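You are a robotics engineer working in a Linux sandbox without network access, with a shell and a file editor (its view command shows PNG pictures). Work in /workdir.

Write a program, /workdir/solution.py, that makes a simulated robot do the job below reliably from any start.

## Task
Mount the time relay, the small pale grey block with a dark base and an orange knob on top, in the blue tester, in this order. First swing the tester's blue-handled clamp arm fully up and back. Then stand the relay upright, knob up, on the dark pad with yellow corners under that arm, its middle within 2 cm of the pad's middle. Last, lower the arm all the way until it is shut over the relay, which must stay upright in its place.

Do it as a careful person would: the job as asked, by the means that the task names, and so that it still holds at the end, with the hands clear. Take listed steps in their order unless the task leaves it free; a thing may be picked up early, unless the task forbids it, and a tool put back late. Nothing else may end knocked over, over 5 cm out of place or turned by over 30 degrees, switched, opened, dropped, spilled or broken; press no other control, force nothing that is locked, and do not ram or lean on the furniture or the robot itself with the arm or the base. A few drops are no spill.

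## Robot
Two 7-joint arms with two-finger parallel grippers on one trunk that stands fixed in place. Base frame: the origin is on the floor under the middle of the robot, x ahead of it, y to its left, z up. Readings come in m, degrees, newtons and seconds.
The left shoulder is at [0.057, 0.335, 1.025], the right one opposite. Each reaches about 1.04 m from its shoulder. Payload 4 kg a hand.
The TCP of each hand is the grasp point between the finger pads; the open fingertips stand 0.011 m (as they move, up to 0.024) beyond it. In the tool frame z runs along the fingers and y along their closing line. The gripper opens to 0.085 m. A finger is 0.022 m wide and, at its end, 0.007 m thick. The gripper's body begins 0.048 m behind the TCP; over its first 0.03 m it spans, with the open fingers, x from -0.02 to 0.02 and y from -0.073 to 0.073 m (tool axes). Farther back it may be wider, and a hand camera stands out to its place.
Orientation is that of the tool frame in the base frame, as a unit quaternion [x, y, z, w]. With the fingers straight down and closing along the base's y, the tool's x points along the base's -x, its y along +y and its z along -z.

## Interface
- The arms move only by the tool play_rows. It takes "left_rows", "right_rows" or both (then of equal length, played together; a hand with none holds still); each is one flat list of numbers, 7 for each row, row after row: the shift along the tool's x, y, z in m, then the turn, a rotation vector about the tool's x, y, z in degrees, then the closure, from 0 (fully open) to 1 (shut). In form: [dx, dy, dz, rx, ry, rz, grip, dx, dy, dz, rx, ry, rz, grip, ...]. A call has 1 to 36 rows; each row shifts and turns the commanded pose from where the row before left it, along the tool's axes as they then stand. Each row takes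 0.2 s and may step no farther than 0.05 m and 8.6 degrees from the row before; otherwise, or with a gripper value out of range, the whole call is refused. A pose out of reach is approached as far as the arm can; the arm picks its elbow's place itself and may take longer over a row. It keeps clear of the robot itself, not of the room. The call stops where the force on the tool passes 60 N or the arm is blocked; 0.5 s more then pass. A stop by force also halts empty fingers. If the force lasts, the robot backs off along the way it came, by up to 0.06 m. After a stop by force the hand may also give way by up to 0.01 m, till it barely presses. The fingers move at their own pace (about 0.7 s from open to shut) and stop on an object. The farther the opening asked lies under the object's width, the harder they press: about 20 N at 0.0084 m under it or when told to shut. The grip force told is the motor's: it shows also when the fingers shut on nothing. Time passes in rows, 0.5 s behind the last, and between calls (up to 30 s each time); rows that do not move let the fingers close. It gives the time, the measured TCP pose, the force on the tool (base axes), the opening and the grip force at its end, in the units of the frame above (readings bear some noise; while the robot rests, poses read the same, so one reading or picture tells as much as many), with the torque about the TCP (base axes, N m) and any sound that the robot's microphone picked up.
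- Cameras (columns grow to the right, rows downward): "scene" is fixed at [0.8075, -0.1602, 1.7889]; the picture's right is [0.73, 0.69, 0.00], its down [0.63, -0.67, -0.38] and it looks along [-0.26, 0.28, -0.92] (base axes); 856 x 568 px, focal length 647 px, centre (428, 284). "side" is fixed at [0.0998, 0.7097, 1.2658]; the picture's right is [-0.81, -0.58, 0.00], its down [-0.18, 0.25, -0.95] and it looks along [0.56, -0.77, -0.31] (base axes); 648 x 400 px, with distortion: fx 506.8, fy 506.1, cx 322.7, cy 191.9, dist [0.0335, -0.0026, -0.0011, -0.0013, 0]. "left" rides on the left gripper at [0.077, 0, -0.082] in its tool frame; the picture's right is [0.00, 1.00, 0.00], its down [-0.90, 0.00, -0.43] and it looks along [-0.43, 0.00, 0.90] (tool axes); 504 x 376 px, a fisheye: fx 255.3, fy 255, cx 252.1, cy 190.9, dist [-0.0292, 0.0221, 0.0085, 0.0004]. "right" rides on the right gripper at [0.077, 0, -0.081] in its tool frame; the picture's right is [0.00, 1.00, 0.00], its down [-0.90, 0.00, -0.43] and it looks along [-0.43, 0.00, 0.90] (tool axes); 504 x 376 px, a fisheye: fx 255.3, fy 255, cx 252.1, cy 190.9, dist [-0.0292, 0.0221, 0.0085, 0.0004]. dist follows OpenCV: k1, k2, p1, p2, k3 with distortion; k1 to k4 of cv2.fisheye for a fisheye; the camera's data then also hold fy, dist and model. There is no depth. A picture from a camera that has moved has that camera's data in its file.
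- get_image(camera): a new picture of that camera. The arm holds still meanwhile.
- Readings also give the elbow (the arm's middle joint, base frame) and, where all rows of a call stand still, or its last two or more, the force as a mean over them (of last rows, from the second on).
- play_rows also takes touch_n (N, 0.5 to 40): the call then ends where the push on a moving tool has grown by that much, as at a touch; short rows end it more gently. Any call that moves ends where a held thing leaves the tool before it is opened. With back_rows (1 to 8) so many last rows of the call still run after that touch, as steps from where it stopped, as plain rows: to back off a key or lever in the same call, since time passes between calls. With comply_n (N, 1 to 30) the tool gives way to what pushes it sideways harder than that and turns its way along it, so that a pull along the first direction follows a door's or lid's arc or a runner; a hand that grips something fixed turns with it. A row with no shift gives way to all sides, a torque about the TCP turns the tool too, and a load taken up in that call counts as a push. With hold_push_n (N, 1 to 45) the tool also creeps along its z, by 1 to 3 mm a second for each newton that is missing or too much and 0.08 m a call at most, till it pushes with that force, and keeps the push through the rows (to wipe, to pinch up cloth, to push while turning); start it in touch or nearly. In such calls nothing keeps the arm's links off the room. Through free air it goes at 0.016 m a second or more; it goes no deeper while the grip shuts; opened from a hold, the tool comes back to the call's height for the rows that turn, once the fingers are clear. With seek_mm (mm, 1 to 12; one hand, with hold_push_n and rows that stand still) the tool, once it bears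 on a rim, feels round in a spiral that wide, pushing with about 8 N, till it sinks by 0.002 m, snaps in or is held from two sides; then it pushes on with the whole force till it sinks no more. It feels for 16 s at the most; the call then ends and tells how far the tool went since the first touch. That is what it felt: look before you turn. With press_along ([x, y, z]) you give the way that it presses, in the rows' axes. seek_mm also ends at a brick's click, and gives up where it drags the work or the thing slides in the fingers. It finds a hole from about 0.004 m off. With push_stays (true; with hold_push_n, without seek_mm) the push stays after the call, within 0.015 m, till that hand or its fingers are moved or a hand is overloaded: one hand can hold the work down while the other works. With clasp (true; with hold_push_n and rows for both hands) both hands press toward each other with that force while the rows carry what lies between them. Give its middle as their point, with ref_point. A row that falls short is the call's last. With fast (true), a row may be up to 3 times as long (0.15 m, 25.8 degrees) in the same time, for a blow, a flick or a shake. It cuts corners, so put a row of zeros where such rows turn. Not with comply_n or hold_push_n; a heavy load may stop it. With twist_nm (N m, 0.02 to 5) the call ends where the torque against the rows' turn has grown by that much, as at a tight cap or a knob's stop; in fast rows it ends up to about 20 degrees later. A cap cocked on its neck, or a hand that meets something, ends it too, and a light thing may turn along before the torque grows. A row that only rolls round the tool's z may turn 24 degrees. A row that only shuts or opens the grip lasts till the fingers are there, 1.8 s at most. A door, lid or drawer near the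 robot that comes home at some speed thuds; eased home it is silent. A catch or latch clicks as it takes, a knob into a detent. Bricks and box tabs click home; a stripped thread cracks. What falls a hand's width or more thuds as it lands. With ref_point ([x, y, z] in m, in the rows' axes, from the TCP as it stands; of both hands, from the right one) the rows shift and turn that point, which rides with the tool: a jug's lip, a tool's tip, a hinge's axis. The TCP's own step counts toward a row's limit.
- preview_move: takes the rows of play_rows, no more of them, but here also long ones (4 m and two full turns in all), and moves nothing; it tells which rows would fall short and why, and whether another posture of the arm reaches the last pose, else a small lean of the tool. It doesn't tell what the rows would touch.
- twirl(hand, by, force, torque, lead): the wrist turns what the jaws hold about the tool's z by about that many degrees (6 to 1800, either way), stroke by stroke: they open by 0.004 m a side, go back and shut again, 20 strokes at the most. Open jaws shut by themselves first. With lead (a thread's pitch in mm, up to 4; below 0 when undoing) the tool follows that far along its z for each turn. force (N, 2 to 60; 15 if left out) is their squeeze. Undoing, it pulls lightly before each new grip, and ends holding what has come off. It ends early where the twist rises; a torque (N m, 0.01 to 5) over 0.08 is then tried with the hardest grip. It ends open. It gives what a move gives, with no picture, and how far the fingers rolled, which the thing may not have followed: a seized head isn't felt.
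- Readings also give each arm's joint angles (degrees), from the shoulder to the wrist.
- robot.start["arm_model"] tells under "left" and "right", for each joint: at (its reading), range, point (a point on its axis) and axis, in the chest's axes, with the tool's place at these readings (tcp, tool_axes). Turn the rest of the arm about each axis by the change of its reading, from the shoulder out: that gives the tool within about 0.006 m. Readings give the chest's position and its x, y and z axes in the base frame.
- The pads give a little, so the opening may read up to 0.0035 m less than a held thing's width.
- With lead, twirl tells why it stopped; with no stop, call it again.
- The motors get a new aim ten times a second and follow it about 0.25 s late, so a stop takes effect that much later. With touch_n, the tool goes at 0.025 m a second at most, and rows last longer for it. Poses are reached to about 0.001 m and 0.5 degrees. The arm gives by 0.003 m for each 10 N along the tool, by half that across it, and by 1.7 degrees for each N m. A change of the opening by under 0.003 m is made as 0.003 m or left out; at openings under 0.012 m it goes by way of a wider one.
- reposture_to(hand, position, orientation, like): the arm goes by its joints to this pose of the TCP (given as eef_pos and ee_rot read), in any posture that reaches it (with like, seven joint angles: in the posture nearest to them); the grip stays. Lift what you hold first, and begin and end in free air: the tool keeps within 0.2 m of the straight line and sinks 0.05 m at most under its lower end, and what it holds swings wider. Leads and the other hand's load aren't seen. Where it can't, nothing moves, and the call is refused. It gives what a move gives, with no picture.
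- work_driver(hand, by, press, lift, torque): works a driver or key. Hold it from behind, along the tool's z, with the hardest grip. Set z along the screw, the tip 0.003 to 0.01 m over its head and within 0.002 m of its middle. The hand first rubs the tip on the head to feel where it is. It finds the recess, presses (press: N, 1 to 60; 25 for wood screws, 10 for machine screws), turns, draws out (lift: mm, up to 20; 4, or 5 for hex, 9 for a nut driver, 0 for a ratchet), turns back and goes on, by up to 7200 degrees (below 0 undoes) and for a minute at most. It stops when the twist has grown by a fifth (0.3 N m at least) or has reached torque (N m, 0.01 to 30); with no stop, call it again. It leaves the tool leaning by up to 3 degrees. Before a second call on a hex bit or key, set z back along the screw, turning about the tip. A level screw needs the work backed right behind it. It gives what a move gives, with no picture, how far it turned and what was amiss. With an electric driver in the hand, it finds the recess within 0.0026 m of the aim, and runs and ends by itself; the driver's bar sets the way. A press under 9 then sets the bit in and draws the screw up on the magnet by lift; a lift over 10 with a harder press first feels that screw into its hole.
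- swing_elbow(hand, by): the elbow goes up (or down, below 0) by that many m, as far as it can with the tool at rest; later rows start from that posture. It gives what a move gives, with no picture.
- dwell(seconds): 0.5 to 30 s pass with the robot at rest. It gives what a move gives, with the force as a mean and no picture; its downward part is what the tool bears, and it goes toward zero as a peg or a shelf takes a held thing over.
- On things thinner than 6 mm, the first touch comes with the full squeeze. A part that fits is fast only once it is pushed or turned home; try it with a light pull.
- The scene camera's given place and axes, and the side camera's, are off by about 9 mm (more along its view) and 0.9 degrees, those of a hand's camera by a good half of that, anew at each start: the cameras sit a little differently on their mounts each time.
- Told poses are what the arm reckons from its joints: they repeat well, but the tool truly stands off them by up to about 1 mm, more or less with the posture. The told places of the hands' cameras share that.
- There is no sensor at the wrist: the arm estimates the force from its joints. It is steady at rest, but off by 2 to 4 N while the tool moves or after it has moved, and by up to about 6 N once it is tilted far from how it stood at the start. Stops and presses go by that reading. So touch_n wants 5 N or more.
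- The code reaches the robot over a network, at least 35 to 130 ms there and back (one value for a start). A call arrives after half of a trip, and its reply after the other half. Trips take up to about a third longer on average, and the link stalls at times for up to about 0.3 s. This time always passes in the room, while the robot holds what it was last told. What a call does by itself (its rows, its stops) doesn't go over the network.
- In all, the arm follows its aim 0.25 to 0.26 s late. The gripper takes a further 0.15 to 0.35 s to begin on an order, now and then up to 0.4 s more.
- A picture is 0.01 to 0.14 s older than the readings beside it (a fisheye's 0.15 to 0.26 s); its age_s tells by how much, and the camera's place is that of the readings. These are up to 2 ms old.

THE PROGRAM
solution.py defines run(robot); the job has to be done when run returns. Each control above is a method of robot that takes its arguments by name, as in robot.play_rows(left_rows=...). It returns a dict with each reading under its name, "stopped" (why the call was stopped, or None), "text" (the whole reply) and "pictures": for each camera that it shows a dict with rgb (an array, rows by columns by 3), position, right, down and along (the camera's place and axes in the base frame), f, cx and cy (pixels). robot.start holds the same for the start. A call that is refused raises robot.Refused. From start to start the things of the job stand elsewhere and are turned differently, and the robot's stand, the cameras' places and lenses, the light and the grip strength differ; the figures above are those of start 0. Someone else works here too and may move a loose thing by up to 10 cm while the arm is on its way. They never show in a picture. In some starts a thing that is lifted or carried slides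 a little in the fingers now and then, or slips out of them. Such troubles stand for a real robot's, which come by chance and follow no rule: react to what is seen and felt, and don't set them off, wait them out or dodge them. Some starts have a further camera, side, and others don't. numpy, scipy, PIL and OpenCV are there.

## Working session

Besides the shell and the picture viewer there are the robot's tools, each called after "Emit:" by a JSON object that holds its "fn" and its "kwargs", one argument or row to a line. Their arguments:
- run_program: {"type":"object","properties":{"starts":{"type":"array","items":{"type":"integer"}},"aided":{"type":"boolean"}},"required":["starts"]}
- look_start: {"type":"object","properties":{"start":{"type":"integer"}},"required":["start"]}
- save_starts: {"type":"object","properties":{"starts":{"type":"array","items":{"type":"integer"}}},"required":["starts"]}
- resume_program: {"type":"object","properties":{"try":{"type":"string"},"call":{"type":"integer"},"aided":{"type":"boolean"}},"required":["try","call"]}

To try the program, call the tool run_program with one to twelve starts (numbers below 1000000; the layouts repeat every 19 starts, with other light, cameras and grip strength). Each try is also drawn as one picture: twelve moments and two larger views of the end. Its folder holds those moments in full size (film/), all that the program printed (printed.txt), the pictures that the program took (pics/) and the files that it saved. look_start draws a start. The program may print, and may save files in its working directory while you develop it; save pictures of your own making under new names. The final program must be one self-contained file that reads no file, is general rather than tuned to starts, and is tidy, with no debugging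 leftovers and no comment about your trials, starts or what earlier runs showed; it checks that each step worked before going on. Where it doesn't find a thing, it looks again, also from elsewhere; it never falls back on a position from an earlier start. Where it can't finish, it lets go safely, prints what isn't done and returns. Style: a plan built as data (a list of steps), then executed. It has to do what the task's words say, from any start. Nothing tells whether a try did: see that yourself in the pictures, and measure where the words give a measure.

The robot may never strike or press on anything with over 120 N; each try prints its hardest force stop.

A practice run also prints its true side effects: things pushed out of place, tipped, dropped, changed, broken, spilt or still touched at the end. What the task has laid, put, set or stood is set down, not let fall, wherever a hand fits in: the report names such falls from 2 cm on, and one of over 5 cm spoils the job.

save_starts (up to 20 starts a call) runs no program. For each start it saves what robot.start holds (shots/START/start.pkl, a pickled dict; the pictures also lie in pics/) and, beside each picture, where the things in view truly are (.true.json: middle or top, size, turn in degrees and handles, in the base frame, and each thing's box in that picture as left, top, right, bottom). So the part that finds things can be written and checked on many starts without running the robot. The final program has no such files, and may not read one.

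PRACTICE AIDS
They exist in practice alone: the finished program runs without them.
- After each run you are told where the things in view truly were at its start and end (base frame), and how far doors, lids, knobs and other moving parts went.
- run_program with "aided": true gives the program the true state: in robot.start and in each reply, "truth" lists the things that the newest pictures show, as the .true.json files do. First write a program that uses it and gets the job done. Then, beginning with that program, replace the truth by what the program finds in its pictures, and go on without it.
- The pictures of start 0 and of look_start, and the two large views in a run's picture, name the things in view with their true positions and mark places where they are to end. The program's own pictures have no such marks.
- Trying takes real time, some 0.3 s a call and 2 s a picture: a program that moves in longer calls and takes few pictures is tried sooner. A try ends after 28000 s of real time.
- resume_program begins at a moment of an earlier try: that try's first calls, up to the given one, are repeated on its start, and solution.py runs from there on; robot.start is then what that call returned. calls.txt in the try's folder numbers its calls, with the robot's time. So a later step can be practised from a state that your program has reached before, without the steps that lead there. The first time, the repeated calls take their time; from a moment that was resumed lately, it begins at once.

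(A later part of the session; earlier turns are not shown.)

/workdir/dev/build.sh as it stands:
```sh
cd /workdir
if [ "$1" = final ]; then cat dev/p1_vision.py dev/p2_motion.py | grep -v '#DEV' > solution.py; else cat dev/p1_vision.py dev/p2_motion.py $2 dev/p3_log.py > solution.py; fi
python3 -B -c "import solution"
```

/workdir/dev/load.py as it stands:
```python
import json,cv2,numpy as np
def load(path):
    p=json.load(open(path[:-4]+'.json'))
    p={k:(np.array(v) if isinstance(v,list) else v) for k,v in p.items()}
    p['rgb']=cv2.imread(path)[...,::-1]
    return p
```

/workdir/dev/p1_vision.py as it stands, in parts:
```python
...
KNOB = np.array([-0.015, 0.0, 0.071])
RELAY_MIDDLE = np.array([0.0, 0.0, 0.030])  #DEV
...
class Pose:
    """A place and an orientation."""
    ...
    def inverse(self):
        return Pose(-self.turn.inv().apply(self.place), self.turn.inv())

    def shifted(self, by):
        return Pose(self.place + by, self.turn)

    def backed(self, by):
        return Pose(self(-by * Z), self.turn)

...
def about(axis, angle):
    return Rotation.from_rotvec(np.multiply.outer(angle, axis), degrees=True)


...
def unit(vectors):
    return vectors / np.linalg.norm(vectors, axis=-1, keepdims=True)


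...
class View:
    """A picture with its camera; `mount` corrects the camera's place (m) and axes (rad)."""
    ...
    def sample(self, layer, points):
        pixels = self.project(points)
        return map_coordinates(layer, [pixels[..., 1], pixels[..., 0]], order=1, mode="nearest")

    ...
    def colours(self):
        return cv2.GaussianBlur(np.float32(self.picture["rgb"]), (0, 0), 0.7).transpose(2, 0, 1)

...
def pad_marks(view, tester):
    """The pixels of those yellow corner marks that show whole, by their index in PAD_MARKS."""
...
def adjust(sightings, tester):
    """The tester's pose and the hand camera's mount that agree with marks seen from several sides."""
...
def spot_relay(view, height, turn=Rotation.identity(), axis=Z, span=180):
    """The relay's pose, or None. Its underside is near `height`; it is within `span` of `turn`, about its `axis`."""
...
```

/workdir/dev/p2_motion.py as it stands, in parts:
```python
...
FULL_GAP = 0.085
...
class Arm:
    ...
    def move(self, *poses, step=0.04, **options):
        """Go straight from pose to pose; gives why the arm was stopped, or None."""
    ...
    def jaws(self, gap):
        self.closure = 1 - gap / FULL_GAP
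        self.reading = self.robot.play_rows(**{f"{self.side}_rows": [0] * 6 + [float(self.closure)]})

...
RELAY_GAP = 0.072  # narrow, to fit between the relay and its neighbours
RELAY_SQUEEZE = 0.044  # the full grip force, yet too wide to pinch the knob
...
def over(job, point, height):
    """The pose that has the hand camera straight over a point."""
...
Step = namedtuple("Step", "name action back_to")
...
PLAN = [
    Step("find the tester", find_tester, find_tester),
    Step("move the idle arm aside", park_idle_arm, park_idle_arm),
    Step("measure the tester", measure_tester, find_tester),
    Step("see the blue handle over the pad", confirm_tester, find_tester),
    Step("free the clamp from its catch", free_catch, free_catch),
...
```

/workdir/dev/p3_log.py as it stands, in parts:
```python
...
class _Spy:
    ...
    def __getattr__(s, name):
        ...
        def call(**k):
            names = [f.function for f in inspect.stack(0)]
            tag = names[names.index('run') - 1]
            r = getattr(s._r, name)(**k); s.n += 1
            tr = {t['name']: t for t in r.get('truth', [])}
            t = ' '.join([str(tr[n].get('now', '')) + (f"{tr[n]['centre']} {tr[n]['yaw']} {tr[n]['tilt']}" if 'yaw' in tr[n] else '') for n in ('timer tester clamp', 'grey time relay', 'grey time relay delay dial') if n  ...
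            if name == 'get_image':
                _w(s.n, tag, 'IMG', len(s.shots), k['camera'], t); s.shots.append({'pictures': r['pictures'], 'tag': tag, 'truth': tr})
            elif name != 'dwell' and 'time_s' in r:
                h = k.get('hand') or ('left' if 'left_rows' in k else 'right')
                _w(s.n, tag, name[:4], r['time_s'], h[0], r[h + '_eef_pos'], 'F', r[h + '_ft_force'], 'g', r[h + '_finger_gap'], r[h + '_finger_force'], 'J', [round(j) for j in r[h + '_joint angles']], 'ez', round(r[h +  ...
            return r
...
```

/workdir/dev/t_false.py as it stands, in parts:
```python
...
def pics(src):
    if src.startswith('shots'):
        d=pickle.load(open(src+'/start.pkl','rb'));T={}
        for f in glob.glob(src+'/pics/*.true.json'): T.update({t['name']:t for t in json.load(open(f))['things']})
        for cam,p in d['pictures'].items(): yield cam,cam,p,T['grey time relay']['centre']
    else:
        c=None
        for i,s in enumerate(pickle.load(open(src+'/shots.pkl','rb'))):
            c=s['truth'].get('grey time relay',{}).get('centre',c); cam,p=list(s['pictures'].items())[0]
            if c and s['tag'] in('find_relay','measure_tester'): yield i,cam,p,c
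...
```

```bash
cd /workdir && cp dev/p1_vision.py dev/p1_v2.py && cp dev/p2_motion.py dev/p2_v2.py && cat > dev/t_19012.py <<'E'
import sys; sys.path.insert(0,'/workdir/dev'); sys.dont_write_bytecode=True
from p1_vision import *
from load import load
np.set_printoptions(suppress=True,linewidth=150)
D='/workdir/runs/018_start19012/pics/'
T=Pose([0.85,-0.01,0.802]);S=[];m=np.zeros(6)
for n in('009','013','017','020'):
    v=View(load(D+n+'_left.png'),m);S.append((v.picture,pad_marks(v,T)));T,m,miss=adjust(S,T)
print(T.place,m,miss)
for n in('070','073','077','090','094','097','100','104','107','114','118'):
    v=View(load(D+n+'_left.png'),m)
    r=spot_relay(v,0.795)
    print(n,r and (r(RELAY_MIDDLE).round(4),r([-0.021,0,0.051]).round(4),r.turn.as_euler('ZYX',degrees=True).round(1),r.score))
E
python3 dev/t_19012.py
```

```text
[ 0.85050669 -0.00979347  0.80230455] [-0.00105515  0.00504108 -0.00220089  0.00687017 -0.0008305   0.00050474] 0.18821350434069561
070 (array([0.7267, 0.0957, 0.8304]), array([0.7058, 0.0939, 0.8514]), array([5., 0., 0.]), (0.87, 0.77))
073 (array([0.7265, 0.0952, 0.8274]), array([0.7055, 0.0937, 0.8484]), array([4., 0., 0.]), (0.75, 0.57))
077 (array([0.6994, 0.0937, 0.8249]), array([0.7203, 0.0948, 0.8459]), array([-177.,    0.,    0.]), (0.48, 0.56))
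090 (array([ 0.7572, -0.0054,  0.7939]), array([ 0.7363, -0.0036,  0.8149]), array([-4.7,  0. ,  0. ]), (0.51, 0.55))
094 (array([ 0.7597, -0.0101,  0.833 ]), array([ 0.7388, -0.0085,  0.854 ]), array([-4.2,  0. ,  0. ]), (0.53, 0.71))
097 (array([ 0.7508, -0.01  ,  0.8276]), array([ 0.7299, -0.0081,  0.8486]), array([-5.,  0.,  0.]), (0.63, 0.51))
100 (array([ 0.7545, -0.0105,  0.8313]), array([ 0.7336, -0.0087,  0.8523]), array([-5.,  0.,  0.]), (0.71, 0.55))
104 (array([ 0.76  , -0.0101,  0.8322]), array([ 0.7391, -0.0086,  0.8532]), array([-4.,  0.,  0.]), (0.58, 0.7))
107 (array([ 0.7507, -0.0099,  0.8281]), array([ 0.7298, -0.0078,  0.8491]), array([-5.9,  0. ,  0. ]), (0.63, 0.5))
114 (array([ 0.7599, -0.0102,  0.8321]), array([ 0.7389, -0.0085,  0.8531]), array([-4.6,  0. ,  0. ]), (0.61, 0.71))
118 (array([0.7448, 0.0071, 0.8385]), array([ 0.7425, -0.0138,  0.8595]), array([83.7,  0. ,  0. ]), (0.44, 0.5))
```

```bash
cd /workdir && cat >> dev/t_19012.py <<'E'
if len(sys.argv)>1:
    v=View(load(D+'070_left.png'),m)
    g=np.mgrid[200:-201:-1,300:-201:-1,0:1][...,0].transpose(1,2,0)*0.001+[0,0,-0.002]
    im=np.dstack([v.sample(c,T(g)) for c in v.colours[::-1]]).astype(np.uint8); im=cv2.resize(im,None,fx=2,fy=2)
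    for k in range(-200,301,50):
        cv2.line(im,((300-k)*2,0),((300-k)*2,802),(0,255,255),1);cv2.putText(im,str(k),((300-k)*2+2,12),0,.4,(0,0,255))
        cv2.line(im,(0,(200-k)*2),(1002,(200-k)*2),(0,255,255),1);cv2.putText(im,str(k),(2,(200-k)*2-2),0,.4,(0,0,255))
    cv2.imwrite('/tmp/v.png',im)
E
python3 dev/t_19012.py 1 >/dev/null
```

```text
(no output)
```

View /tmp/v.png

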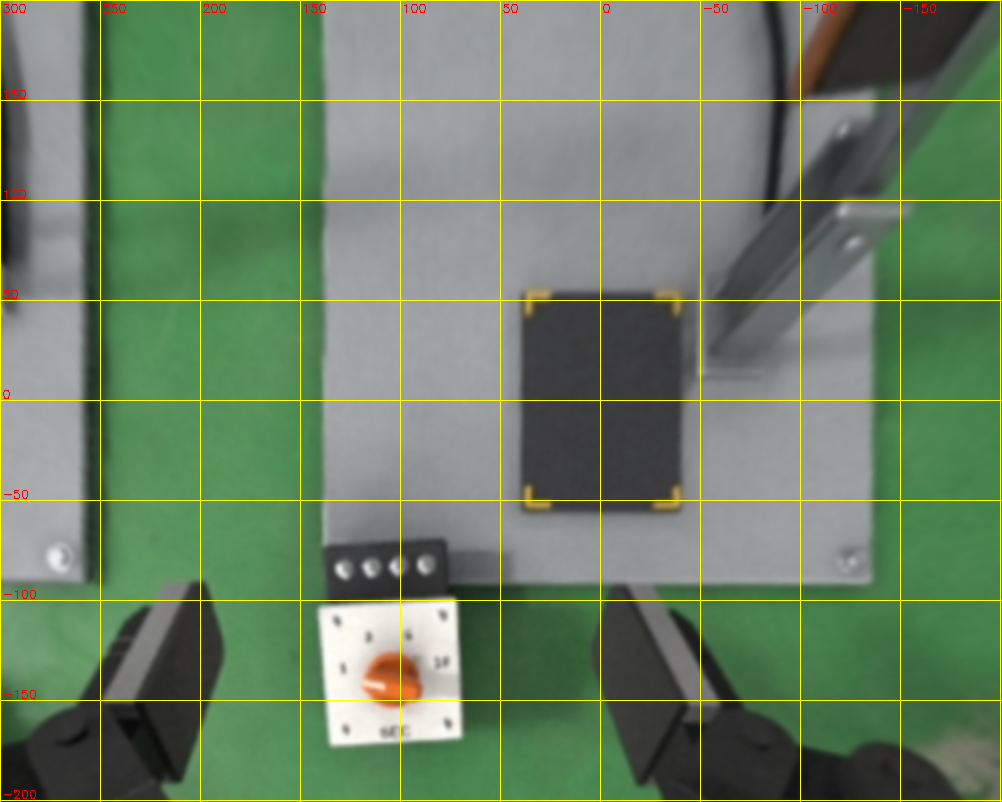

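```bash
cd /workdir && cat > dev/lean.py <<'E'


# ======== test harness: stands the relay on the plate's edges, and takes it again by the truth
def _true(job):
    job.arm.reading = job.robot.dwell(seconds=0.5)
    T = {t['name']: t for t in job.robot.get_image(camera=job.arm.side)['truth']}
    t, d = T['grey time relay'], T['grey time relay delay dial']
    z = -unit(np.array(d['axis'])); y = -about(Z, t['yaw']).apply(X); y = unit(y - Z * (y @ z) / z[2])
    return Pose(t['centre'], Rotation.from_matrix(np.column_stack([np.cross(y, z), y, z]))) * Pose([0, 0, -0.03])
def _leans(job):
    arm = job.arm; grip = job.hold.inverse()
    for x, y, yaw in [(-0.088, 0, 0), (-0.11, 0.03, 12), (-0.03, 0.143, 0), (-0.03, 0.158, -8), (-0.095, 0.135, 0), (-0.06, 0.11, 0), (-0.095, 0.06, -20), (-0.075, 0.145, 5)]:
        arm.move(arm.aim.shifted(0.03 * Z), job.tester * Pose([x, y, 0.02], about(Z, yaw)) * grip, step=0.02)
        arm.move(job.tester * Pose([x, y, 0.0], about(Z, yaw)) * grip, step=0.005, touch_n=8)
        arm.jaws(FULL_GAP)
        arm.move(arm.aim.shifted(0.03 * Z), arm.aim.shifted(0.03 * Z).backed(0.07))
        r = _true(job)
        arm.move(over(job, r(KNOB), 0.21)); r = _true(job)
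        arm.closure = 1 - RELAY_GAP / FULL_GAP
        arm.move(r * grip.shifted([-0.015, 0, 0.06])); r = _true(job)
        arm.move(r * grip, step=0.005, touch_n=10); r = _true(job)
        arm.jaws(RELAY_SQUEEZE)
    job.relay = r
_i = [s.action for s in PLAN].index(carry_relay)
PLAN.insert(_i, Step('leans', _leans, find_relay))
E
bash dev/build.sh dev dev/lean.py
```

```text
(no output)
```

Emit:
{"fn": "run_program", "kwargs": {
  "starts": [208,210,215,218],
  "aided": true
}}

```text
start 208: the program ran to its end; ended at 474 s after 388 calls; force stops 0; side effects: none; picture: runs/019_start208/film.png
truly, at the start (base frame, m): timer tester clamp middle [0.888, 0.003, 0.876], turned to -0.0 degrees (shut 0.0, open 80.0); grey time relay middle [0.684, -0.098, 0.82], turned -95.0 degrees; timer tester pad top [0.85, -0.01, 0.802], turned -90.0 degrees; red voltage regulator knob middle [0.63, 0.37, 0.889], turned to 0.0 degrees (shut 0.0, open 270.0); red voltage regulator middle [0.642, 0.371, 0.834], turned -86.0 degrees
truly, at the end (base frame, m): timer tester clamp middle [0.888, 0.003, 0.877], turned to 0.0 degrees (shut 0.0, open 80.0); grey time relay middle [0.85, -0.011, 0.832], turned -90.0 degrees; timer tester pad top [0.85, -0.01, 0.802], turned -90.0 degrees; grey time relay delay dial middle [0.835, -0.011, 0.873], turned to 0.0 degrees (shut 0.0, open 150.0); yellow cam switch knob middle [0.628, -0.289, 0.856], turned to 0.0 degrees (shut 0.0, open 150.0); regulator tester clamp middle [0.919, 0.315, 0.995], turned to 80.0 degrees (shut 0.0, open 80.0); yellow cam switch middle [0.646, -0.288, 0.817], turned -86.0 degrees; black cam switch knob middle [0.628, -0.427, 0.856], turned to 0.0 degrees (shut 0.0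, open 150.0); red voltage regulator knob middle [0.63, 0.37, 0.889], turned to 0.0 degrees (shut 0.0, open 270.0)
truly, parts that move: timer tester clamp turns from 0 (shut) to 80 (open) degrees: -0 at the start, -0 to 80 on the way, 0 at the end; red voltage regulator knob turns from 0 (shut) to 270 (open) degrees: 0 at the start, 0 to 0 on the way, 0 at the end; black cam switch knob turns from 0 (shut) to 150 (open) degrees: 0 at the start, 0 to 0 on the way, 0 at the end; yellow cam switch knob turns from 0 (shut) to 150 (open) degrees: 0 at the start, 0 to 0 on the way, 0 at the end; grey time relay delay dial turns from 0 (shut) to 150 (open) degrees: 0 at the start, 0 to 0 on the way, 0 at the end; regulator tester clamp turns from 0 (shut) to 80 (open) degrees: 80 at the start, 80 to 80 on the way, 80 at the end; timer tester start button slides from 0 (shut) to 3 (open) mm: -0 at the start, -0 to -0 on the way, -0 at the end; timer tester power switch turns from 0 (shut) to 50 (open) degrees: -0 at the start, -0 to -0 on the way, -0 at the end
Could not grip the relay: the relay is no longer where it was
Could not carry the relay to the pad: the hand did not get where it was sent
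Could not grip the relay: the fingers did not close on the relay
Could not grip the relay: the fingers did not close on the relay
The relay stands on the pad and the clamp is shut.

start 210: the program ran to its end; ended at 1778 s after 1501 calls; force stops 0; side effects: none; picture: runs/019_start210/film.png
truly, at the start (base frame, m): timer tester clamp middle [0.938, -0.047, 0.876], turned to -0.0 degrees (shut 0.0, open 80.0); grey time relay middle [0.784, 0.157, 0.82], turned -95.0 degrees; timer tester pad top [0.9, -0.06, 0.802], turned -90.0 degrees; yellow cam switch knob middle [0.629, -0.381, 0.856], turned to 0.0 degrees (shut 0.0, open 150.0); yellow cam switch middle [0.647, -0.38, 0.817], turned -86.0 degrees
truly, at the end (base frame, m): timer tester clamp middle [0.938, -0.115, 0.951], turned to 80.0 degrees (shut 0.0, open 80.0); grey time relay middle [0.826, 0.09, 0.828], turned -87.0 degrees; timer tester pad top [0.9, -0.06, 0.802], turned -90.0 degrees; grey time relay delay dial middle [0.81, 0.104, 0.866], turned to 0.0 degrees (shut 0.0, open 150.0); red voltage regulator knob middle [0.68, 0.32, 0.889], turned to 0.0 degrees (shut 0.0, open 270.0); red voltage regulator middle [0.692, 0.321, 0.834], turned -86.0 degrees; regulator tester clamp middle [0.969, 0.265, 0.995], turned to 80.0 degrees (shut 0.0, open 80.0); grey resistance box ones dial middle [0.676, 0.519, 0.856], turned to 0.0 degrees (shut 0.0, open 270.0)
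truly, parts that move: timer tester clamp turns from 0 (shut) to 80 (open) degrees: -0 at the start, -0 to 80 on the way, 80 at the end; yellow cam switch knob turns from 0 (shut) to 150 (open) degrees: 0 at the start, 0 to 0 on the way, 0 at the end; red voltage regulator knob turns from 0 (shut) to 270 (open) degrees: 0 at the start, 0 to 0 on the way, 0 at the end; grey resistance box ones dial turns from 0 (shut) to 270 (open) degrees: 0 at the start, 0 to 0 on the way, 0 at the end; grey time relay delay dial turns from 0 (shut) to 150 (open) degrees: 0 at the start, 0 to 0 on the way, 0 at the end; regulator tester clamp turns from 0 (shut) to 80 (open) degrees: 80 at the start, 80 to 80 on the way, 80 at the end; timer tester start button slides from 0 (shut) to 3 (open) mm: -0 at the start, -0 to -0 on the way, -0 at the end; black cam switch knob turns from 0 (shut) to 150 (open) degrees: 0 at the start, 0 to 0 on the way, 0 at the end
Could not carry the relay to the pad: the hand did not get where it was sent
Could not carry the relay to the pad: the hand did not get where it was sent
Could not carry the relay to the pad: the hand did not get where it was sent
Could not carry the relay to the pad: the hand did not get where it was sent
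Could not carry the relay to the pad: the hand did not get where it was sent
Could not find the relay: the hand did not get where it was sent
Could not carry the relay to the pad: the hand did not get where it was sent
Could not grip the relay: the fingers did not close on the relay
Could not carry the relay to the pad: the hand did not get where it was sent
Could not carry the relay to the pad: the hand did not get where it was sent
Could not carry the relay to the pad: the hand did not get where it was sent
Could not find the relay: the hand did not get where it was sent
Could not carry the relay to the pad: the hand did not get where it was sent
Not done: carry the relay to the pad; stand the relay on the pad; check the relay's place; shut the clamp; check the clamped relay; take the hand away

start 215: the program ran to its end; ended at 548 s after 464 calls; force stops 0; side effects: none; picture: runs/019_start215/film.png
truly, at the start (base frame, m): timer tester clamp middle [0.888, 0.003, 0.876], turned to -0.0 degrees (shut 0.0, open 80.0); grey time relay middle [0.745, 0.171, 0.82], turned -95.0 degrees; timer tester pad top [0.85, -0.01, 0.802], turned -90.0 degrees; yellow cam switch knob middle [0.628, -0.171, 0.856], turned to 0.0 degrees (shut 0.0, open 150.0); red voltage regulator knob middle [0.63, 0.37, 0.889], turned to 0.0 degrees (shut 0.0, open 270.0); black cam switch knob middle [0.628, -0.309, 0.856], turned to 0.0 degrees (shut 0.0, open 150.0); yellow cam switch middle [0.646, -0.17, 0.817], turned -86.0 degrees; red voltage regulator middle [0.642, 0.371, 0.834], turned -86.0 degrees; grey time relay delay dial middle [0.73, 0.173, 0.861], turned to 0.0 degrees (shut 0.0, open 150.0); black cam switch middle [0.646, -0.31, 0.817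], turned -93.0 degrees
truly, at the end (base frame, m): timer tester clamp middle [0.888, -0.065, 0.951], turned to 80.0 degrees (shut 0.0, open 80.0); grey time relay middle [0.779, 0.158, 0.826], turned -79.0 degrees; timer tester pad top [0.85, -0.01, 0.802], turned -90.0 degrees; grey time relay delay dial middle [0.762, 0.164, 0.865], turned to 0.0 degrees (shut 0.0, open 150.0); red voltage regulator knob middle [0.63, 0.37, 0.889], turned to 0.0 degrees (shut 0.0, open 270.0); red voltage regulator middle [0.642, 0.371, 0.834], turned -86.0 degrees; regulator tester clamp middle [0.919, 0.315, 0.995], turned to 80.0 degrees (shut 0.0, open 80.0); yellow cam switch knob middle [0.628, -0.171, 0.856], turned to 0.0 degrees (shut 0.0, open 150.0); yellow cam switch middle [0.646, -0.17, 0.817], turned -86.0 degrees; grey resistance box ones dial middle [0.626, 0.57, 0.856], turned to 0.0 degrees (shut 0.0, open 270.0); black cam switch knob middle [0.628, -0.309, 0.856], turned to 0.0 degrees (shut 0.0, open 150.0)
truly, parts that move: timer tester clamp turns from 0 (shut) to 80 (open) degrees: -0 at the start, -0 to 80 on the way, 80 at the end; yellow cam switch knob turns from 0 (shut) to 150 (open) degrees: 0 at the start, 0 to 0 on the way, 0 at the end; red voltage regulator knob turns from 0 (shut) to 270 (open) degrees: 0 at the start, 0 to 0 on the way, 0 at the end; black cam switch knob turns from 0 (shut) to 150 (open) degrees: 0 at the start, 0 to 0 on the way, 0 at the end; grey time relay delay dial turns from 0 (shut) to 150 (open) degrees: 0 at the start, 0 to 0 on the way, 0 at the end; regulator tester clamp turns from 0 (shut) to 80 (open) degrees: 80 at the start, 80 to 80 on the way, 80 at the end; timer tester start button slides from 0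 (shut) to 3 (open) mm: -0 at the start, -0 to -0 on the way, -0 at the end; timer tester power switch turns from 0 (shut) to 50 (open) degrees: -0 at the start, -0 to -0 on the way, -0 at the end
Could not carry the relay to the pad: the hand did not get where it was sent
Could not grip the relay: the fingers did not close on the relay
Could not grip the relay: the fingers did not close on the relay
Could not grip the relay: the fingers did not close on the relay
Could not grip the relay: the fingers did not close on the relay
Could not grip the relay: the fingers did not close on the relay
Could not grip the relay: the fingers did not close on the relay
Could not carry the relay to the pad: the hand did not get where it was sent
Could not grip the relay: the fingers did not close on the relay
Could not grip the relay: the fingers did not close on the relay
Could not grip the relay: the fingers did not close on the relay
Could not grip the relay: the fingers did not close on the relay
Not done: grip the relay; leans; carry the relay to the pad; stand the relay on the pad; check the relay's place; shut the clamp; check the clamped relay; take the hand away

start 218: the program ran to its end; ended at 376 s after 319 calls; force stops 0; side effects: none; picture: runs/019_start218/film.png
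truly, at the start (base frame, m): timer tester clamp middle [0.938, 0.003, 0.876], turned to -0.0 degrees (shut 0.0, open 80.0); grey time relay middle [0.784, 0.184, 0.82], turned -95.0 degrees; timer tester pad top [0.9, -0.01, 0.802], turned -90.0 degrees; red voltage regulator knob middle [0.68, 0.37, 0.889], turned to 0.0 degrees (shut 0.0, open 270.0); yellow cam switch knob middle [0.721, -0.331, 0.856], turned to 0.0 degrees (shut 0.0, open 150.0)
truly, at the end (base frame, m): timer tester clamp middle [0.938, -0.065, 0.951], turned to 80.0 degrees (shut 0.0, open 80.0); grey time relay middle [0.83, 0.152, 0.826], turned -85.0 degrees; timer tester pad top [0.9, -0.01, 0.802], turned -90.0 degrees; grey time relay delay dial middle [0.814, 0.161, 0.865], turned to 0.0 degrees (shut 0.0, open 150.0); red voltage regulator knob middle [0.68, 0.37, 0.889], turned to 0.0 degrees (shut 0.0, open 270.0); red voltage regulator middle [0.692, 0.371, 0.834], turned -86.0 degrees; regulator tester clamp middle [0.969, 0.315, 0.995], turned to 80.0 degrees (shut 0.0, open 80.0); grey resistance box ones dial middle [0.676, 0.569, 0.856], turned to 0.0 degrees (shut 0.0, open 270.0)
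truly, parts that move: timer tester clamp turns from 0 (shut) to 80 (open) degrees: -0 at the start, -0 to 80 on the way, 80 at the end; red voltage regulator knob turns from 0 (shut) to 270 (open) degrees: 0 at the start, 0 to 0 on the way, 0 at the end; yellow cam switch knob turns from 0 (shut) to 150 (open) degrees: 0 at the start, 0 to 0 on the way, 0 at the end; grey time relay delay dial turns from 0 (shut) to 150 (open) degrees: 0 at the start, 0 to 0 on the way, 0 at the end; regulator tester clamp turns from 0 (shut) to 80 (open) degrees: 80 at the start, 80 to 80 on the way, 80 at the end; timer tester start button slides from 0 (shut) to 3 (open) mm: -0 at the start, -0 to -0 on the way, -0 at the end; timer tester power switch turns from 0 (shut) to 50 (open) degrees: -0 at the start, -0 to -0 on the way, -0 at the end; regulator tester power switch turns from 0 (shut) to 50 (open) degrees: -0 at the start, -0 to -0 on the way, -0 at the end
Could not carry the relay to the pad: the hand did not get where it was sent
Could not grip the relay: the fingers did not close on the relay
Could not grip the relay: the fingers did not close on the relay
Could not grip the relay: the fingers did not close on the relay
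Could not grip the relay: the fingers did not close on the relay
Could not grip the relay: the fingers did not close on the relay
Could not grip the relay: the fingers did not close on the relay
Could not grip the relay: the fingers did not close on the relay
Could not grip the relay: the fingers did not close on the relay
Could not grip the relay: the fingers did not close on the relay
Could not grip the relay: the fingers did not close on the relay
Not done: grip the relay; leans; carry the relay to the pad; stand the relay on the pad; check the relay's place; shut the clamp; check the clamped relay; take the hand away
```

```bash
cd /workdir && for r in 208 218 210; do echo == $r; n=$(grep -m1 -E '^[0-9]+ carry_relay' runs/019_start$r/log.txt | cut -d' ' -f1); awk -v a=$((n-4)) -v b=$((n+24)) '{ if ($1 ~ /^[0-9]+$/) n=$1; if (n>=a && n<=b) print }' runs/019_start$r/log.txt | sed -E 's/, /,/g' | cut -c1-190; done; grep -h 'spot_relay' -B1 runs/019_start218/log.txt | head -0
```

```text
== 208
180 _leans play 220.7 l [0.7588,0.1485,0.8504] F [1.3,1.5,-2.0] g 0.0724 0.0 J [-17,64,-59,96,-58,-42,65] ez 1.21   80.0 [0.775,0.144,0.827] -86.0 18 0.0
182 _leans IMG 46 left 80.0 [0.775,0.144,0.827] -86.0 18 0.0
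183 _leans play 223.3 l [0.7588,0.1488,0.8506] F [1.3,1.9,-2.1] g 0.056 29.3 J [-17,64,-59,96,-58,-42,65] ez 1.21   80.0 [0.776,0.143,0.828] -86.0 18 0.0
184 carry_relay play 224.7 l [0.7586,0.1488,0.8782] F [0.1,1.6,-4.9] g 0.056 29.7 J [-17,61,-60,95,-63,-41,69] ez 1.23   80.0 [0.776,0.143,0.855] -86.0 18 0.0
185 let_go play 229.1 l [0.7595,0.149,0.8506] F [0.6,2.4,-2.5] g 0.056 29.7 J [-17,64,-59,96,-57,-42,64] ez 1.21  stopped in row 19 (left hand): the force on the tool changed by as much as w
186 let_go play 230.3 l [0.7594,0.149,0.8505] F [0.4,1.8,-2.8] g 0.0724 0.1 J [-17,64,-59,96,-57,-42,64] ez 1.21   80.0 [0.776,0.143,0.828] -86.0 19 0.0
187 let_go play 231.7 l [0.7597,0.1488,0.8812] F [0.3,0.5,-4.4] g 0.0724 0.1 J [-17,60,-59,95,-64,-40,68] ez 1.24   80.0 [0.776,0.143,0.828] -86.0 19 0.0
188 let_go play 233.3 l [0.7084,0.161,0.9278] F [1.9,1.8,-2.0] g 0.0724 0.0 J [-22,53,-64,104,-68,-42,67] ez 1.28   80.0 [0.776,0.143,0.828] -86.0 19 0.0
190 find_relay IMG 47 left 80.0 [0.776,0.143,0.828] -86.0 19 0.0
    > spot_relay P[0.7702,0.1544,0.805] yaw 6.2 tilt 0.0 (0.7,0.48)
191 find_relay play 236.1 l [0.765,0.1488,0.9596] F [0.5,2.3,-2.7] g 0.0852 0.2 J [-8,49,-52,85,-91,-46,100] ez 1.3   80.0 [0.776,0.143,0.828] -86.0 19 0.0
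193 find_relay IMG 48 left 80.0 [0.776,0.143,0.828] -86.0 19 0.0
    > spot_relay P[0.777,0.1487,0.81] yaw 1.5 tilt 0.0 (0.66,0.53)
194 grip_relay play 238.6 l [0.7409,0.1477,0.9213] F [1.8,1.7,-3.1] g 0.0724 0.1 J [-6,49,-48,92,-83,-45,87] ez 1.3   80.0 [0.776,0.143,0.828] -86.0 19 0.0
196 grip_relay IMG 49 left 80.0 [0.776,0.143,0.828] -86.0 19 0.0
    > spot_relay P[0.776,0.1532,0.7923] yaw 6.5 tilt 0.0 (0.68,0.51)
197 grip_relay play 243.9 l [0.7547,0.1501,0.8429] F [1.5,0.8,-0.9] g 0.0724 0.0 J [-1,58,-43,90,-74,-48,75] ez 1.25   80.0 [0.777,0.146,0.827] -85.0 17 0.0
199 grip_relay IMG 50 left 80.0 [0.777,0.146,0.827] -85.0 17 0.0
    > spot_relay P[0.7779,0.1547,0.7883] yaw 9.5 tilt 0.0 (0.55,0.55)
200 grip_relay play 246.7 l [0.7551,0.151,0.8472] F [-0.8,2.1,1.3] g 0.0624 29.7 J [-1,57,-43,90,-74,-48,75] ez 1.26   80.0 [0.779,0.151,0.827] -84.0 13 0.0
201 let_go play 248.7 l [0.755,0.1515,0.8481] F [1.4,1.5,-2.1] g 0.0792 0.1 J [-1,57,-43,90,-75,-47,75] ez 1.26   80.0 [0.778,0.154,0.826] -83.0 14 0.0
202 let_go play 250.3 l [0.7056,0.1455,0.8929] F [2.2,1.5,-3.6] g 0.0792 0.1 J [-1,49,-45,98,-79,-50,73] ez 1.3   80.0 [0.778,0.154,0.826] -83.0 14 0.0
204 find_relay IMG 51 left 80.0 [0.778,0.154,0.826] -83.0 14 0.0
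    > spot_relay P[0.7789,0.1606,0.7886] yaw 7.9 tilt 0.0 (0.74,0.44)
205 find_relay play 253.0 l [0.7686,0.1572,0.9571] F [0.5,1.9,-3.0] g 0.0852 0.0 J [-8,48,-49,85,-91,-44,100] ez 1.31   80.0 [0.778,0.154,0.826] -83.0 14 0.0
207 find_relay IMG 52 left 80.0 [0.778,0.154,0.826] -83.0 14 0.0
    > spot_relay P[0.7777,0.1581,0.8032] yaw 5.4 tilt 0.0 (0.67,0.6)
208 grip_relay play 255.7 l [0.7417,0.1537,0.9101] F [0.8,1.6,-0.9] g 0.072 0.1 J [-3,50,-46,91,-82,-47,82] ez 1.3   80.0 [0.778,0.154,0.826] -83.0 14 0.0
== 218
171 _leans play 210.8 l [0.8101,0.1475,0.8511] F [-1.2,0.8,-1.5] g 0.0724 0.0 J [33,55,35,87,-113,23,68] ez 1.26   80.0 [0.826,0.143,0.828] -86.0 19 0.0
173 _leans IMG 43 left 80.0 [0.826,0.143,0.828] -86.0 19 0.0
174 _leans play 213.3 l [0.8101,0.1478,0.8512] F [-1.0,1.5,-1.4] g 0.056 25.3 J [33,55,35,87,-113,23,68] ez 1.26   80.0 [0.827,0.141,0.828] -86.0 20 0.0
175 carry_relay play 214.7 l [0.8099,0.1479,0.8763] F [-0.3,0.0,-3.0] g 0.056 25.7 J [32,52,34,86,-105,21,62] ez 1.28   80.0 [0.826,0.141,0.853] -86.0 20 0.0
176 let_go play 218.7 l [0.8102,0.1488,0.8509] F [-1.2,-0.5,0.0] g 0.056 25.5 J [33,55,36,87,-115,23,69] ez 1.26  stopped in row 17 (left hand): the force on the tool changed by as much as w
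177 let_go play 219.9 l [0.8103,0.1479,0.8509] F [-2.2,0.3,-0.7] g 0.0724 0.1 J [33,55,36,87,-115,23,69] ez 1.26   80.0 [0.827,0.142,0.828] -86.0 20 0.0
178 let_go play 221.2 l [0.81,0.1484,0.8811] F [-1.4,0.3,-1.7] g 0.0724 0.0 J [32,52,34,87,-106,21,62] ez 1.28   80.0 [0.827,0.143,0.828] -86.0 20 0.0
179 let_go play 222.8 l [0.7587,0.1615,0.9274] F [-0.9,1.1,-2.7] g 0.0724 0.0 J [35,42,36,97,-105,21,66] ez 1.33   80.0 [0.827,0.143,0.828] -86.0 20 0.0
181 find_relay IMG 44 left 80.0 [0.827,0.143,0.828] -86.0 20 0.0
    > spot_relay P[0.8193,0.1536,0.8078] yaw 6.6 tilt 0.0 (0.68,0.45)
182 find_relay play 225.5 l [0.8146,0.1451,0.9599] F [-0.7,-0.7,-2.3] g 0.0853 0.0 J [46,53,57,76,-60,31,23] ez 1.27   80.0 [0.827,0.143,0.828] -86.0 20 0.0
184 find_relay IMG 45 left 80.0 [0.827,0.143,0.828] -86.0 20 0.0
    > spot_relay P[0.8264,0.1467,0.8079] yaw 1.5 tilt 0.0 (0.61,0.49)
185 grip_relay play 228.4 l [0.7898,0.1453,0.9194] F [0.4,-0.9,-0.5] g 0.0724 0.0 J [48,53,53,84,-66,22,28] ez 1.27   80.0 [0.827,0.143,0.828] -86.0 20 0.0
187 grip_relay IMG 46 left 80.0 [0.827,0.143,0.828] -86.0 20 0.0
    > spot_relay P[0.8259,0.1508,0.7932] yaw 6.5 tilt 0.0 (0.65,0.46)
188 grip_relay play 233.4 l [0.8049,0.1475,0.8445] F [1.1,-0.3,0.4] g 0.0724 0.6 J [46,62,50,81,-68,17,23] ez 1.22   80.0 [0.827,0.143,0.828] -86.0 19 0.0
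190 grip_relay IMG 47 left 80.0 [0.827,0.144,0.828] -86.0 20 0.0
    > spot_relay P[0.8272,0.1502,0.7894] yaw 10.5 tilt 0.0 (0.57,0.48)
191 grip_relay play 235.9 l [0.8053,0.149,0.8469] F [-0.2,1.6,1.9] g 0.0636 25.8 J [46,61,50,81,-68,17,23] ez 1.22   80.0 [0.83,0.149,0.827] -85.0 15 0.0
192 let_go play 237.2 l [0.8052,0.1483,0.8442] F [0.6,0.2,-1.7] g 0.0797 0.0 J [47,62,50,81,-68,17,22] ez 1.22   80.0 [0.829,0.15,0.827] -84.0 16 0.0
193 let_go play 238.9 l [0.7562,0.1424,0.8948] F [-2.2,0.5,-2.1] g 0.0797 0.0 J [54,55,56,90,-67,19,23] ez 1.26   80.0 [0.829,0.15,0.827] -84.0 16 0.0
195 find_relay IMG 48 left 80.0 [0.829,0.15,0.827] -84.0 16 0.0
    > spot_relay P[0.8293,0.1558,0.7891] yaw 7.4 tilt 0.0 (0.69,0.44)
196 find_relay play 241.4 l [0.8188,0.1518,0.9569] F [-0.5,0.8,-1.4] g 0.0853 0.0 J [45,54,56,75,-61,31,24] ez 1.27   80.0 [0.829,0.15,0.827] -84.0 16 0.0
198 find_relay IMG 49 left 80.0 [0.829,0.15,0.827] -84.0 16 0.0
    > spot_relay P[0.8286,0.1528,0.8055] yaw 3.3 tilt 0.0 (0.65,0.55)
199 grip_relay play 244.1 l [0.7927,0.1488,0.9141] F [-1.0,0.8,-2.2] g 0.0724 0.1 J [49,55,56,83,-66,24,25] ez 1.26   80.0 [0.829,0.15,0.827] -84.0 16 0.0
== 210
170 _leans play 216.1 r [0.7917,0.0957,0.8529] F [-0.6,1.2,-1.2] g 0.0725 0.1 J [63,76,65,56,-41,30,-8] ez 1.12   80.0 [0.817,0.094,0.827] -81.0 18 0.0
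172 _leans IMG 42 right 80.0 [0.817,0.094,0.827] -81.0 18 0.0
173 _leans play 218.3 r [0.7913,0.0962,0.8531] F [-1.6,2.0,-0.6] g 0.0559 32.6 J [63,76,65,56,-41,30,-8] ez 1.12   80.0 [0.818,0.093,0.828] -78.0 18 0.0
174 carry_relay play 219.6 r [0.7919,0.0953,0.8806] F [-1.1,1.8,-3.3] g 0.0559 33.0 J [63,74,65,55,-39,32,-7] ez 1.14   80.0 [0.819,0.093,0.855] -78.0 18 0.0
175 let_go play 224.0 r [0.7913,0.0962,0.8528] F [-2.8,2.0,0.3] g 0.0559 33.1 J [63,76,66,56,-42,30,-7] ez 1.12  stopped in row 19 (right hand): the force on the tool changed by as much as w
176 let_go play 225.2 r [0.7916,0.0954,0.8523] F [-1.3,2.0,-1.3] g 0.0725 0.1 J [63,76,65,56,-42,30,-7] ez 1.12   80.0 [0.818,0.094,0.827] -78.0 18 0.0
177 let_go play 226.5 r [0.7914,0.0954,0.8826] F [-1.2,1.3,-3.0] g 0.0725 0.0 J [63,74,66,56,-40,32,-6] ez 1.14   80.0 [0.818,0.094,0.827] -78.0 18 0.0
178 let_go play 228.0 r [0.7372,0.0964,0.9264] F [-0.6,1.1,-1.8] g 0.0725 0.0 J [71,67,67,67,-38,31,-5] ez 1.18   80.0 [0.818,0.094,0.827] -78.0 18 0.0
180 find_relay IMG 43 right 80.0 [0.818,0.094,0.827] -78.0 18 0.0
    > spot_relay P[0.8103,0.1028,0.8056] yaw 13.5 tilt 0.0 (0.71,0.44)
181 find_relay play 230.5 r [0.8081,0.0965,0.9585] F [-1.3,1.6,-1.0] g 0.0852 0.1 J [55,69,67,38,-42,52,-25] ez 1.17   80.0 [0.818,0.094,0.827] -78.0 18 0.0
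183 find_relay IMG 44 right 80.0 [0.818,0.094,0.827] -78.0 18 0.0
    > spot_relay P[0.8164,0.0988,0.8077] yaw 11.5 tilt 0.0 (0.64,0.55)
184 grip_relay play 233.2 r [0.7814,0.0908,0.9189] F [-0.3,1.0,-0.7] g 0.0725 0.1 J [56,61,50,60,-41,31,-4] ez 1.22   80.0 [0.818,0.094,0.827] -78.0 18 0.0
186 grip_relay IMG 45 right 80.0 [0.818,0.094,0.827] -78.0 18 0.0
    > spot_relay P[0.8157,0.1027,0.7956] yaw 16.2 tilt 0.0 (0.63,0.51)
187 grip_relay play 238.2 r [0.797,0.0961,0.8464] F [-0.9,0.7,0.5] g 0.0725 0.0 J [51,66,40,60,-43,22,6] ez 1.19   80.0 [0.818,0.094,0.827] -78.0 18 0.0
189 grip_relay IMG 46 right 80.0 [0.818,0.094,0.827] -78.0 18 0.0
    > spot_relay P[0.8164,0.0985,0.7977] yaw 7.1 tilt 0.0 (0.57,0.48)
190 grip_relay play 240.5 r [0.7966,0.0979,0.8512] F [-1.7,0.0,2.8] g 0.0607 32.6 J [51,66,40,60,-43,22,5] ez 1.2   80.0 [0.819,0.101,0.828] -75.0 12 0.0
191 _leans play 243.1 r [0.7916,-0.0612,0.8745] F [-0.6,2.1,-3.9] g 0.0604 32.6 J [49,58,44,77,-44,17,3] ez 1.25   80.0 [0.814,-0.064,0.851] -90.0 11 0.0
192 _leans play 245.3 r [0.7916,-0.0611,0.8541] F [-1.3,1.4,-0.7] g 0.0569 33.0 J [48,59,42,77,-45,15,4] ez 1.24   80.0 [0.816,-0.062,0.83] -90.0 7 0.0
193 _leans play 247.4 r [0.7916,-0.0608,0.8539] F [-0.2,0.1,-1.3] g 0.0852 0.0 J [48,59,42,77,-45,15,4] ez 1.24   80.0 [0.812,-0.062,0.83] -90.0 14 0.0
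194 _leans play 248.6 r [0.7425,-0.0618,0.9335] F [0.0,1.2,-1.9] g 0.0852 0.0 J [57,50,50,85,-43,20,4] ez 1.29   80.0 [0.812,-0.062,0.83] -90.0 14 0.0
196 _leans IMG 47 right 80.0 [0.812,-0.062,0.83] -90.0 14 0.0
197 _leans play 250.7 r [0.7938,-0.063,0.965] F [-2.2,0.7,-0.8] g 0.0852 0.1 J [52,53,52,72,-41,30,0] ez 1.28   80.0 [0.812,-0.062,0.83] -90.0 14 0.0
```

```bash
cd /workdir && grep -E '^(1(6[4-9]|7[0-9]|80)) ' runs/019_start208/log.txt | sed -E 's/ J \[[^]]*\] ez [0-9.]+//; s/, /,/g' | cut -c1-330; echo; grep -h 'stopped' runs/019_start208/log.txt | sed -E 's/ J \[[^]]*\] ez [0-9.]+//; s/, /,/g' | cut -c1-150 | head -12
```

```text
164 _leans play 202.1 l [0.7344,0.0604,0.8483] F [-0.6,1.4,-3.9] g 0.0724 0.1   80.0 [0.753,0.055,0.827] -108.0 9 0.0
166 _leans IMG 42 left 80.0 [0.753,0.055,0.827] -108.0 9 0.0
167 _leans play 205.3 l [0.735,0.0609,0.8488] F [0.2,0.1,-1.6] g 0.056 29.2   80.0 [0.754,0.057,0.827] -107.0 9 0.0
168 _leans play 207.1 l [0.7591,0.132,0.8761] F [0.2,1.2,-4.9] g 0.056 29.9   80.0 [0.775,0.134,0.852] -85.0 0 0.0
169 _leans play 208.5 l [0.7595,0.1318,0.8569] F [2.2,1.3,-3.3] g 0.056 29.9   80.0 [0.776,0.134,0.833] -85.0 0 0.0
170 _leans play 209.7 l [0.7594,0.1329,0.8566] F [1.5,2.0,-4.1] g 0.0852 0.0   80.0 [0.774,0.143,0.829] -86.0 15 0.0
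171 _leans play 211.1 l [0.7101,0.1295,0.9358] F [1.7,0.3,-2.7] g 0.0852 0.0   80.0 [0.775,0.144,0.827] -86.0 18 0.0
173 _leans IMG 43 left 80.0 [0.775,0.144,0.827] -86.0 18 0.0
174 _leans play 213.3 l [0.7687,0.1542,0.9693] F [0.1,0.9,-3.4] g 0.0852 0.1   80.0 [0.775,0.144,0.827] -86.0 18 0.0
176 _leans IMG 44 left 80.0 [0.775,0.144,0.827] -86.0 18 0.0
177 _leans play 216.2 l [0.7421,0.166,0.9077] F [0.5,2.2,-3.0] g 0.0724 0.0   80.0 [0.775,0.144,0.827] -86.0 18 0.0
179 _leans IMG 45 left 80.0 [0.775,0.144,0.827] -86.0 18 0.0
180 _leans play 220.7 l [0.7588,0.1485,0.8504] F [1.3,1.5,-2.0] g 0.0724 0.0   80.0 [0.775,0.144,0.827] -86.0 18 0.0

185 let_go play 229.1 l [0.7595,0.149,0.8506] F [0.6,2.4,-2.5] g 0.056 29.7  stopped in row 19 (left hand): the force on the tool changed by as much a
325 _leans play 392.1 l [0.7535,0.0727,0.8836] F [0.9,1.0,-2.8] g 0.0444 0.1  stopped in row 4 (left hand): the held thing left the tool; the commande
326 _leans play 393.5 l [0.7507,0.0691,0.8803] F [1.6,0.6,-0.4] g 0.0444 0.2  stopped in row 4 (left hand): the force on the tool changed by as much a
```

```bash
cd /workdir && python3 - <<'E'
import re,numpy as np
P=[(-0.088, 0, 0), (-0.11, 0.03, 12), (-0.03, 0.143, 0), (-0.03, 0.158, -8), (-0.095, 0.135, 0), (-0.06, 0.11, 0), (-0.095, 0.06, -20), (-0.075, 0.145, 5)]
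for r,T in(('208',(.85,-.01)),('218',(.9,-.01)),('210',(.9,-.06)),('215',(.85,-.01))):
    L=[l for l in open(f'runs/019_start{r}/log.txt') if '_leans play' in l][:64]
    out=[]
    for k,(x,y,a) in enumerate(P):
        p=np.array(eval(re.findall(r'\[[^\]]*\]',L[8*k])[0])); a=np.radians(a)
        out.append(np.round((p-[T[0]+x-.021*np.cos(a),T[1]+y-.021*np.sin(a),.873])*1e3,1).tolist())
    print(r,*out)
E
```

```text
208 [0.0, -0.2, -1.3] [0.2, -0.7, -0.8] [3.0, -0.7, 0.4] [3.7, -0.9, 1.9] [3.2, -0.3, 1.6] [4.2, -1.0, 1.7] [4.2, 0.1, 2.5] [5.0, -1.2, 3.1]
218 [0.1, -1.4, -1.8] [0.6, -1.3, -0.7] [3.1, -2.5, -0.4] [3.9, -2.1, -0.3] [3.8, -1.0, 0.9] [4.4, -2.0, 1.3] [4.5, -1.6, 1.4] [5.6, -2.4, 1.9]
210 [-0.3, 1.2, 1.3] [-0.6, 1.9, 0.5] [-2.0, 1.1, 0.4] [-3.6, 1.8, 1.1] [1.6, -2.6, 5.6] [2.2, -0.3, 5.5] [4.2, -2.9, 4.1] [-1.9, -2.3, 5.9]
215 [3.5, -0.9, -0.4] [4.4, -0.5, 0.9] [3.8, -1.1, 1.6] [4.3, -0.2, 2.3] [4.8, 0.6, 2.6] [6.3, -0.2, 2.8] [6.7, -0.2, 3.8] [6.7, -0.8, 4.0]
```

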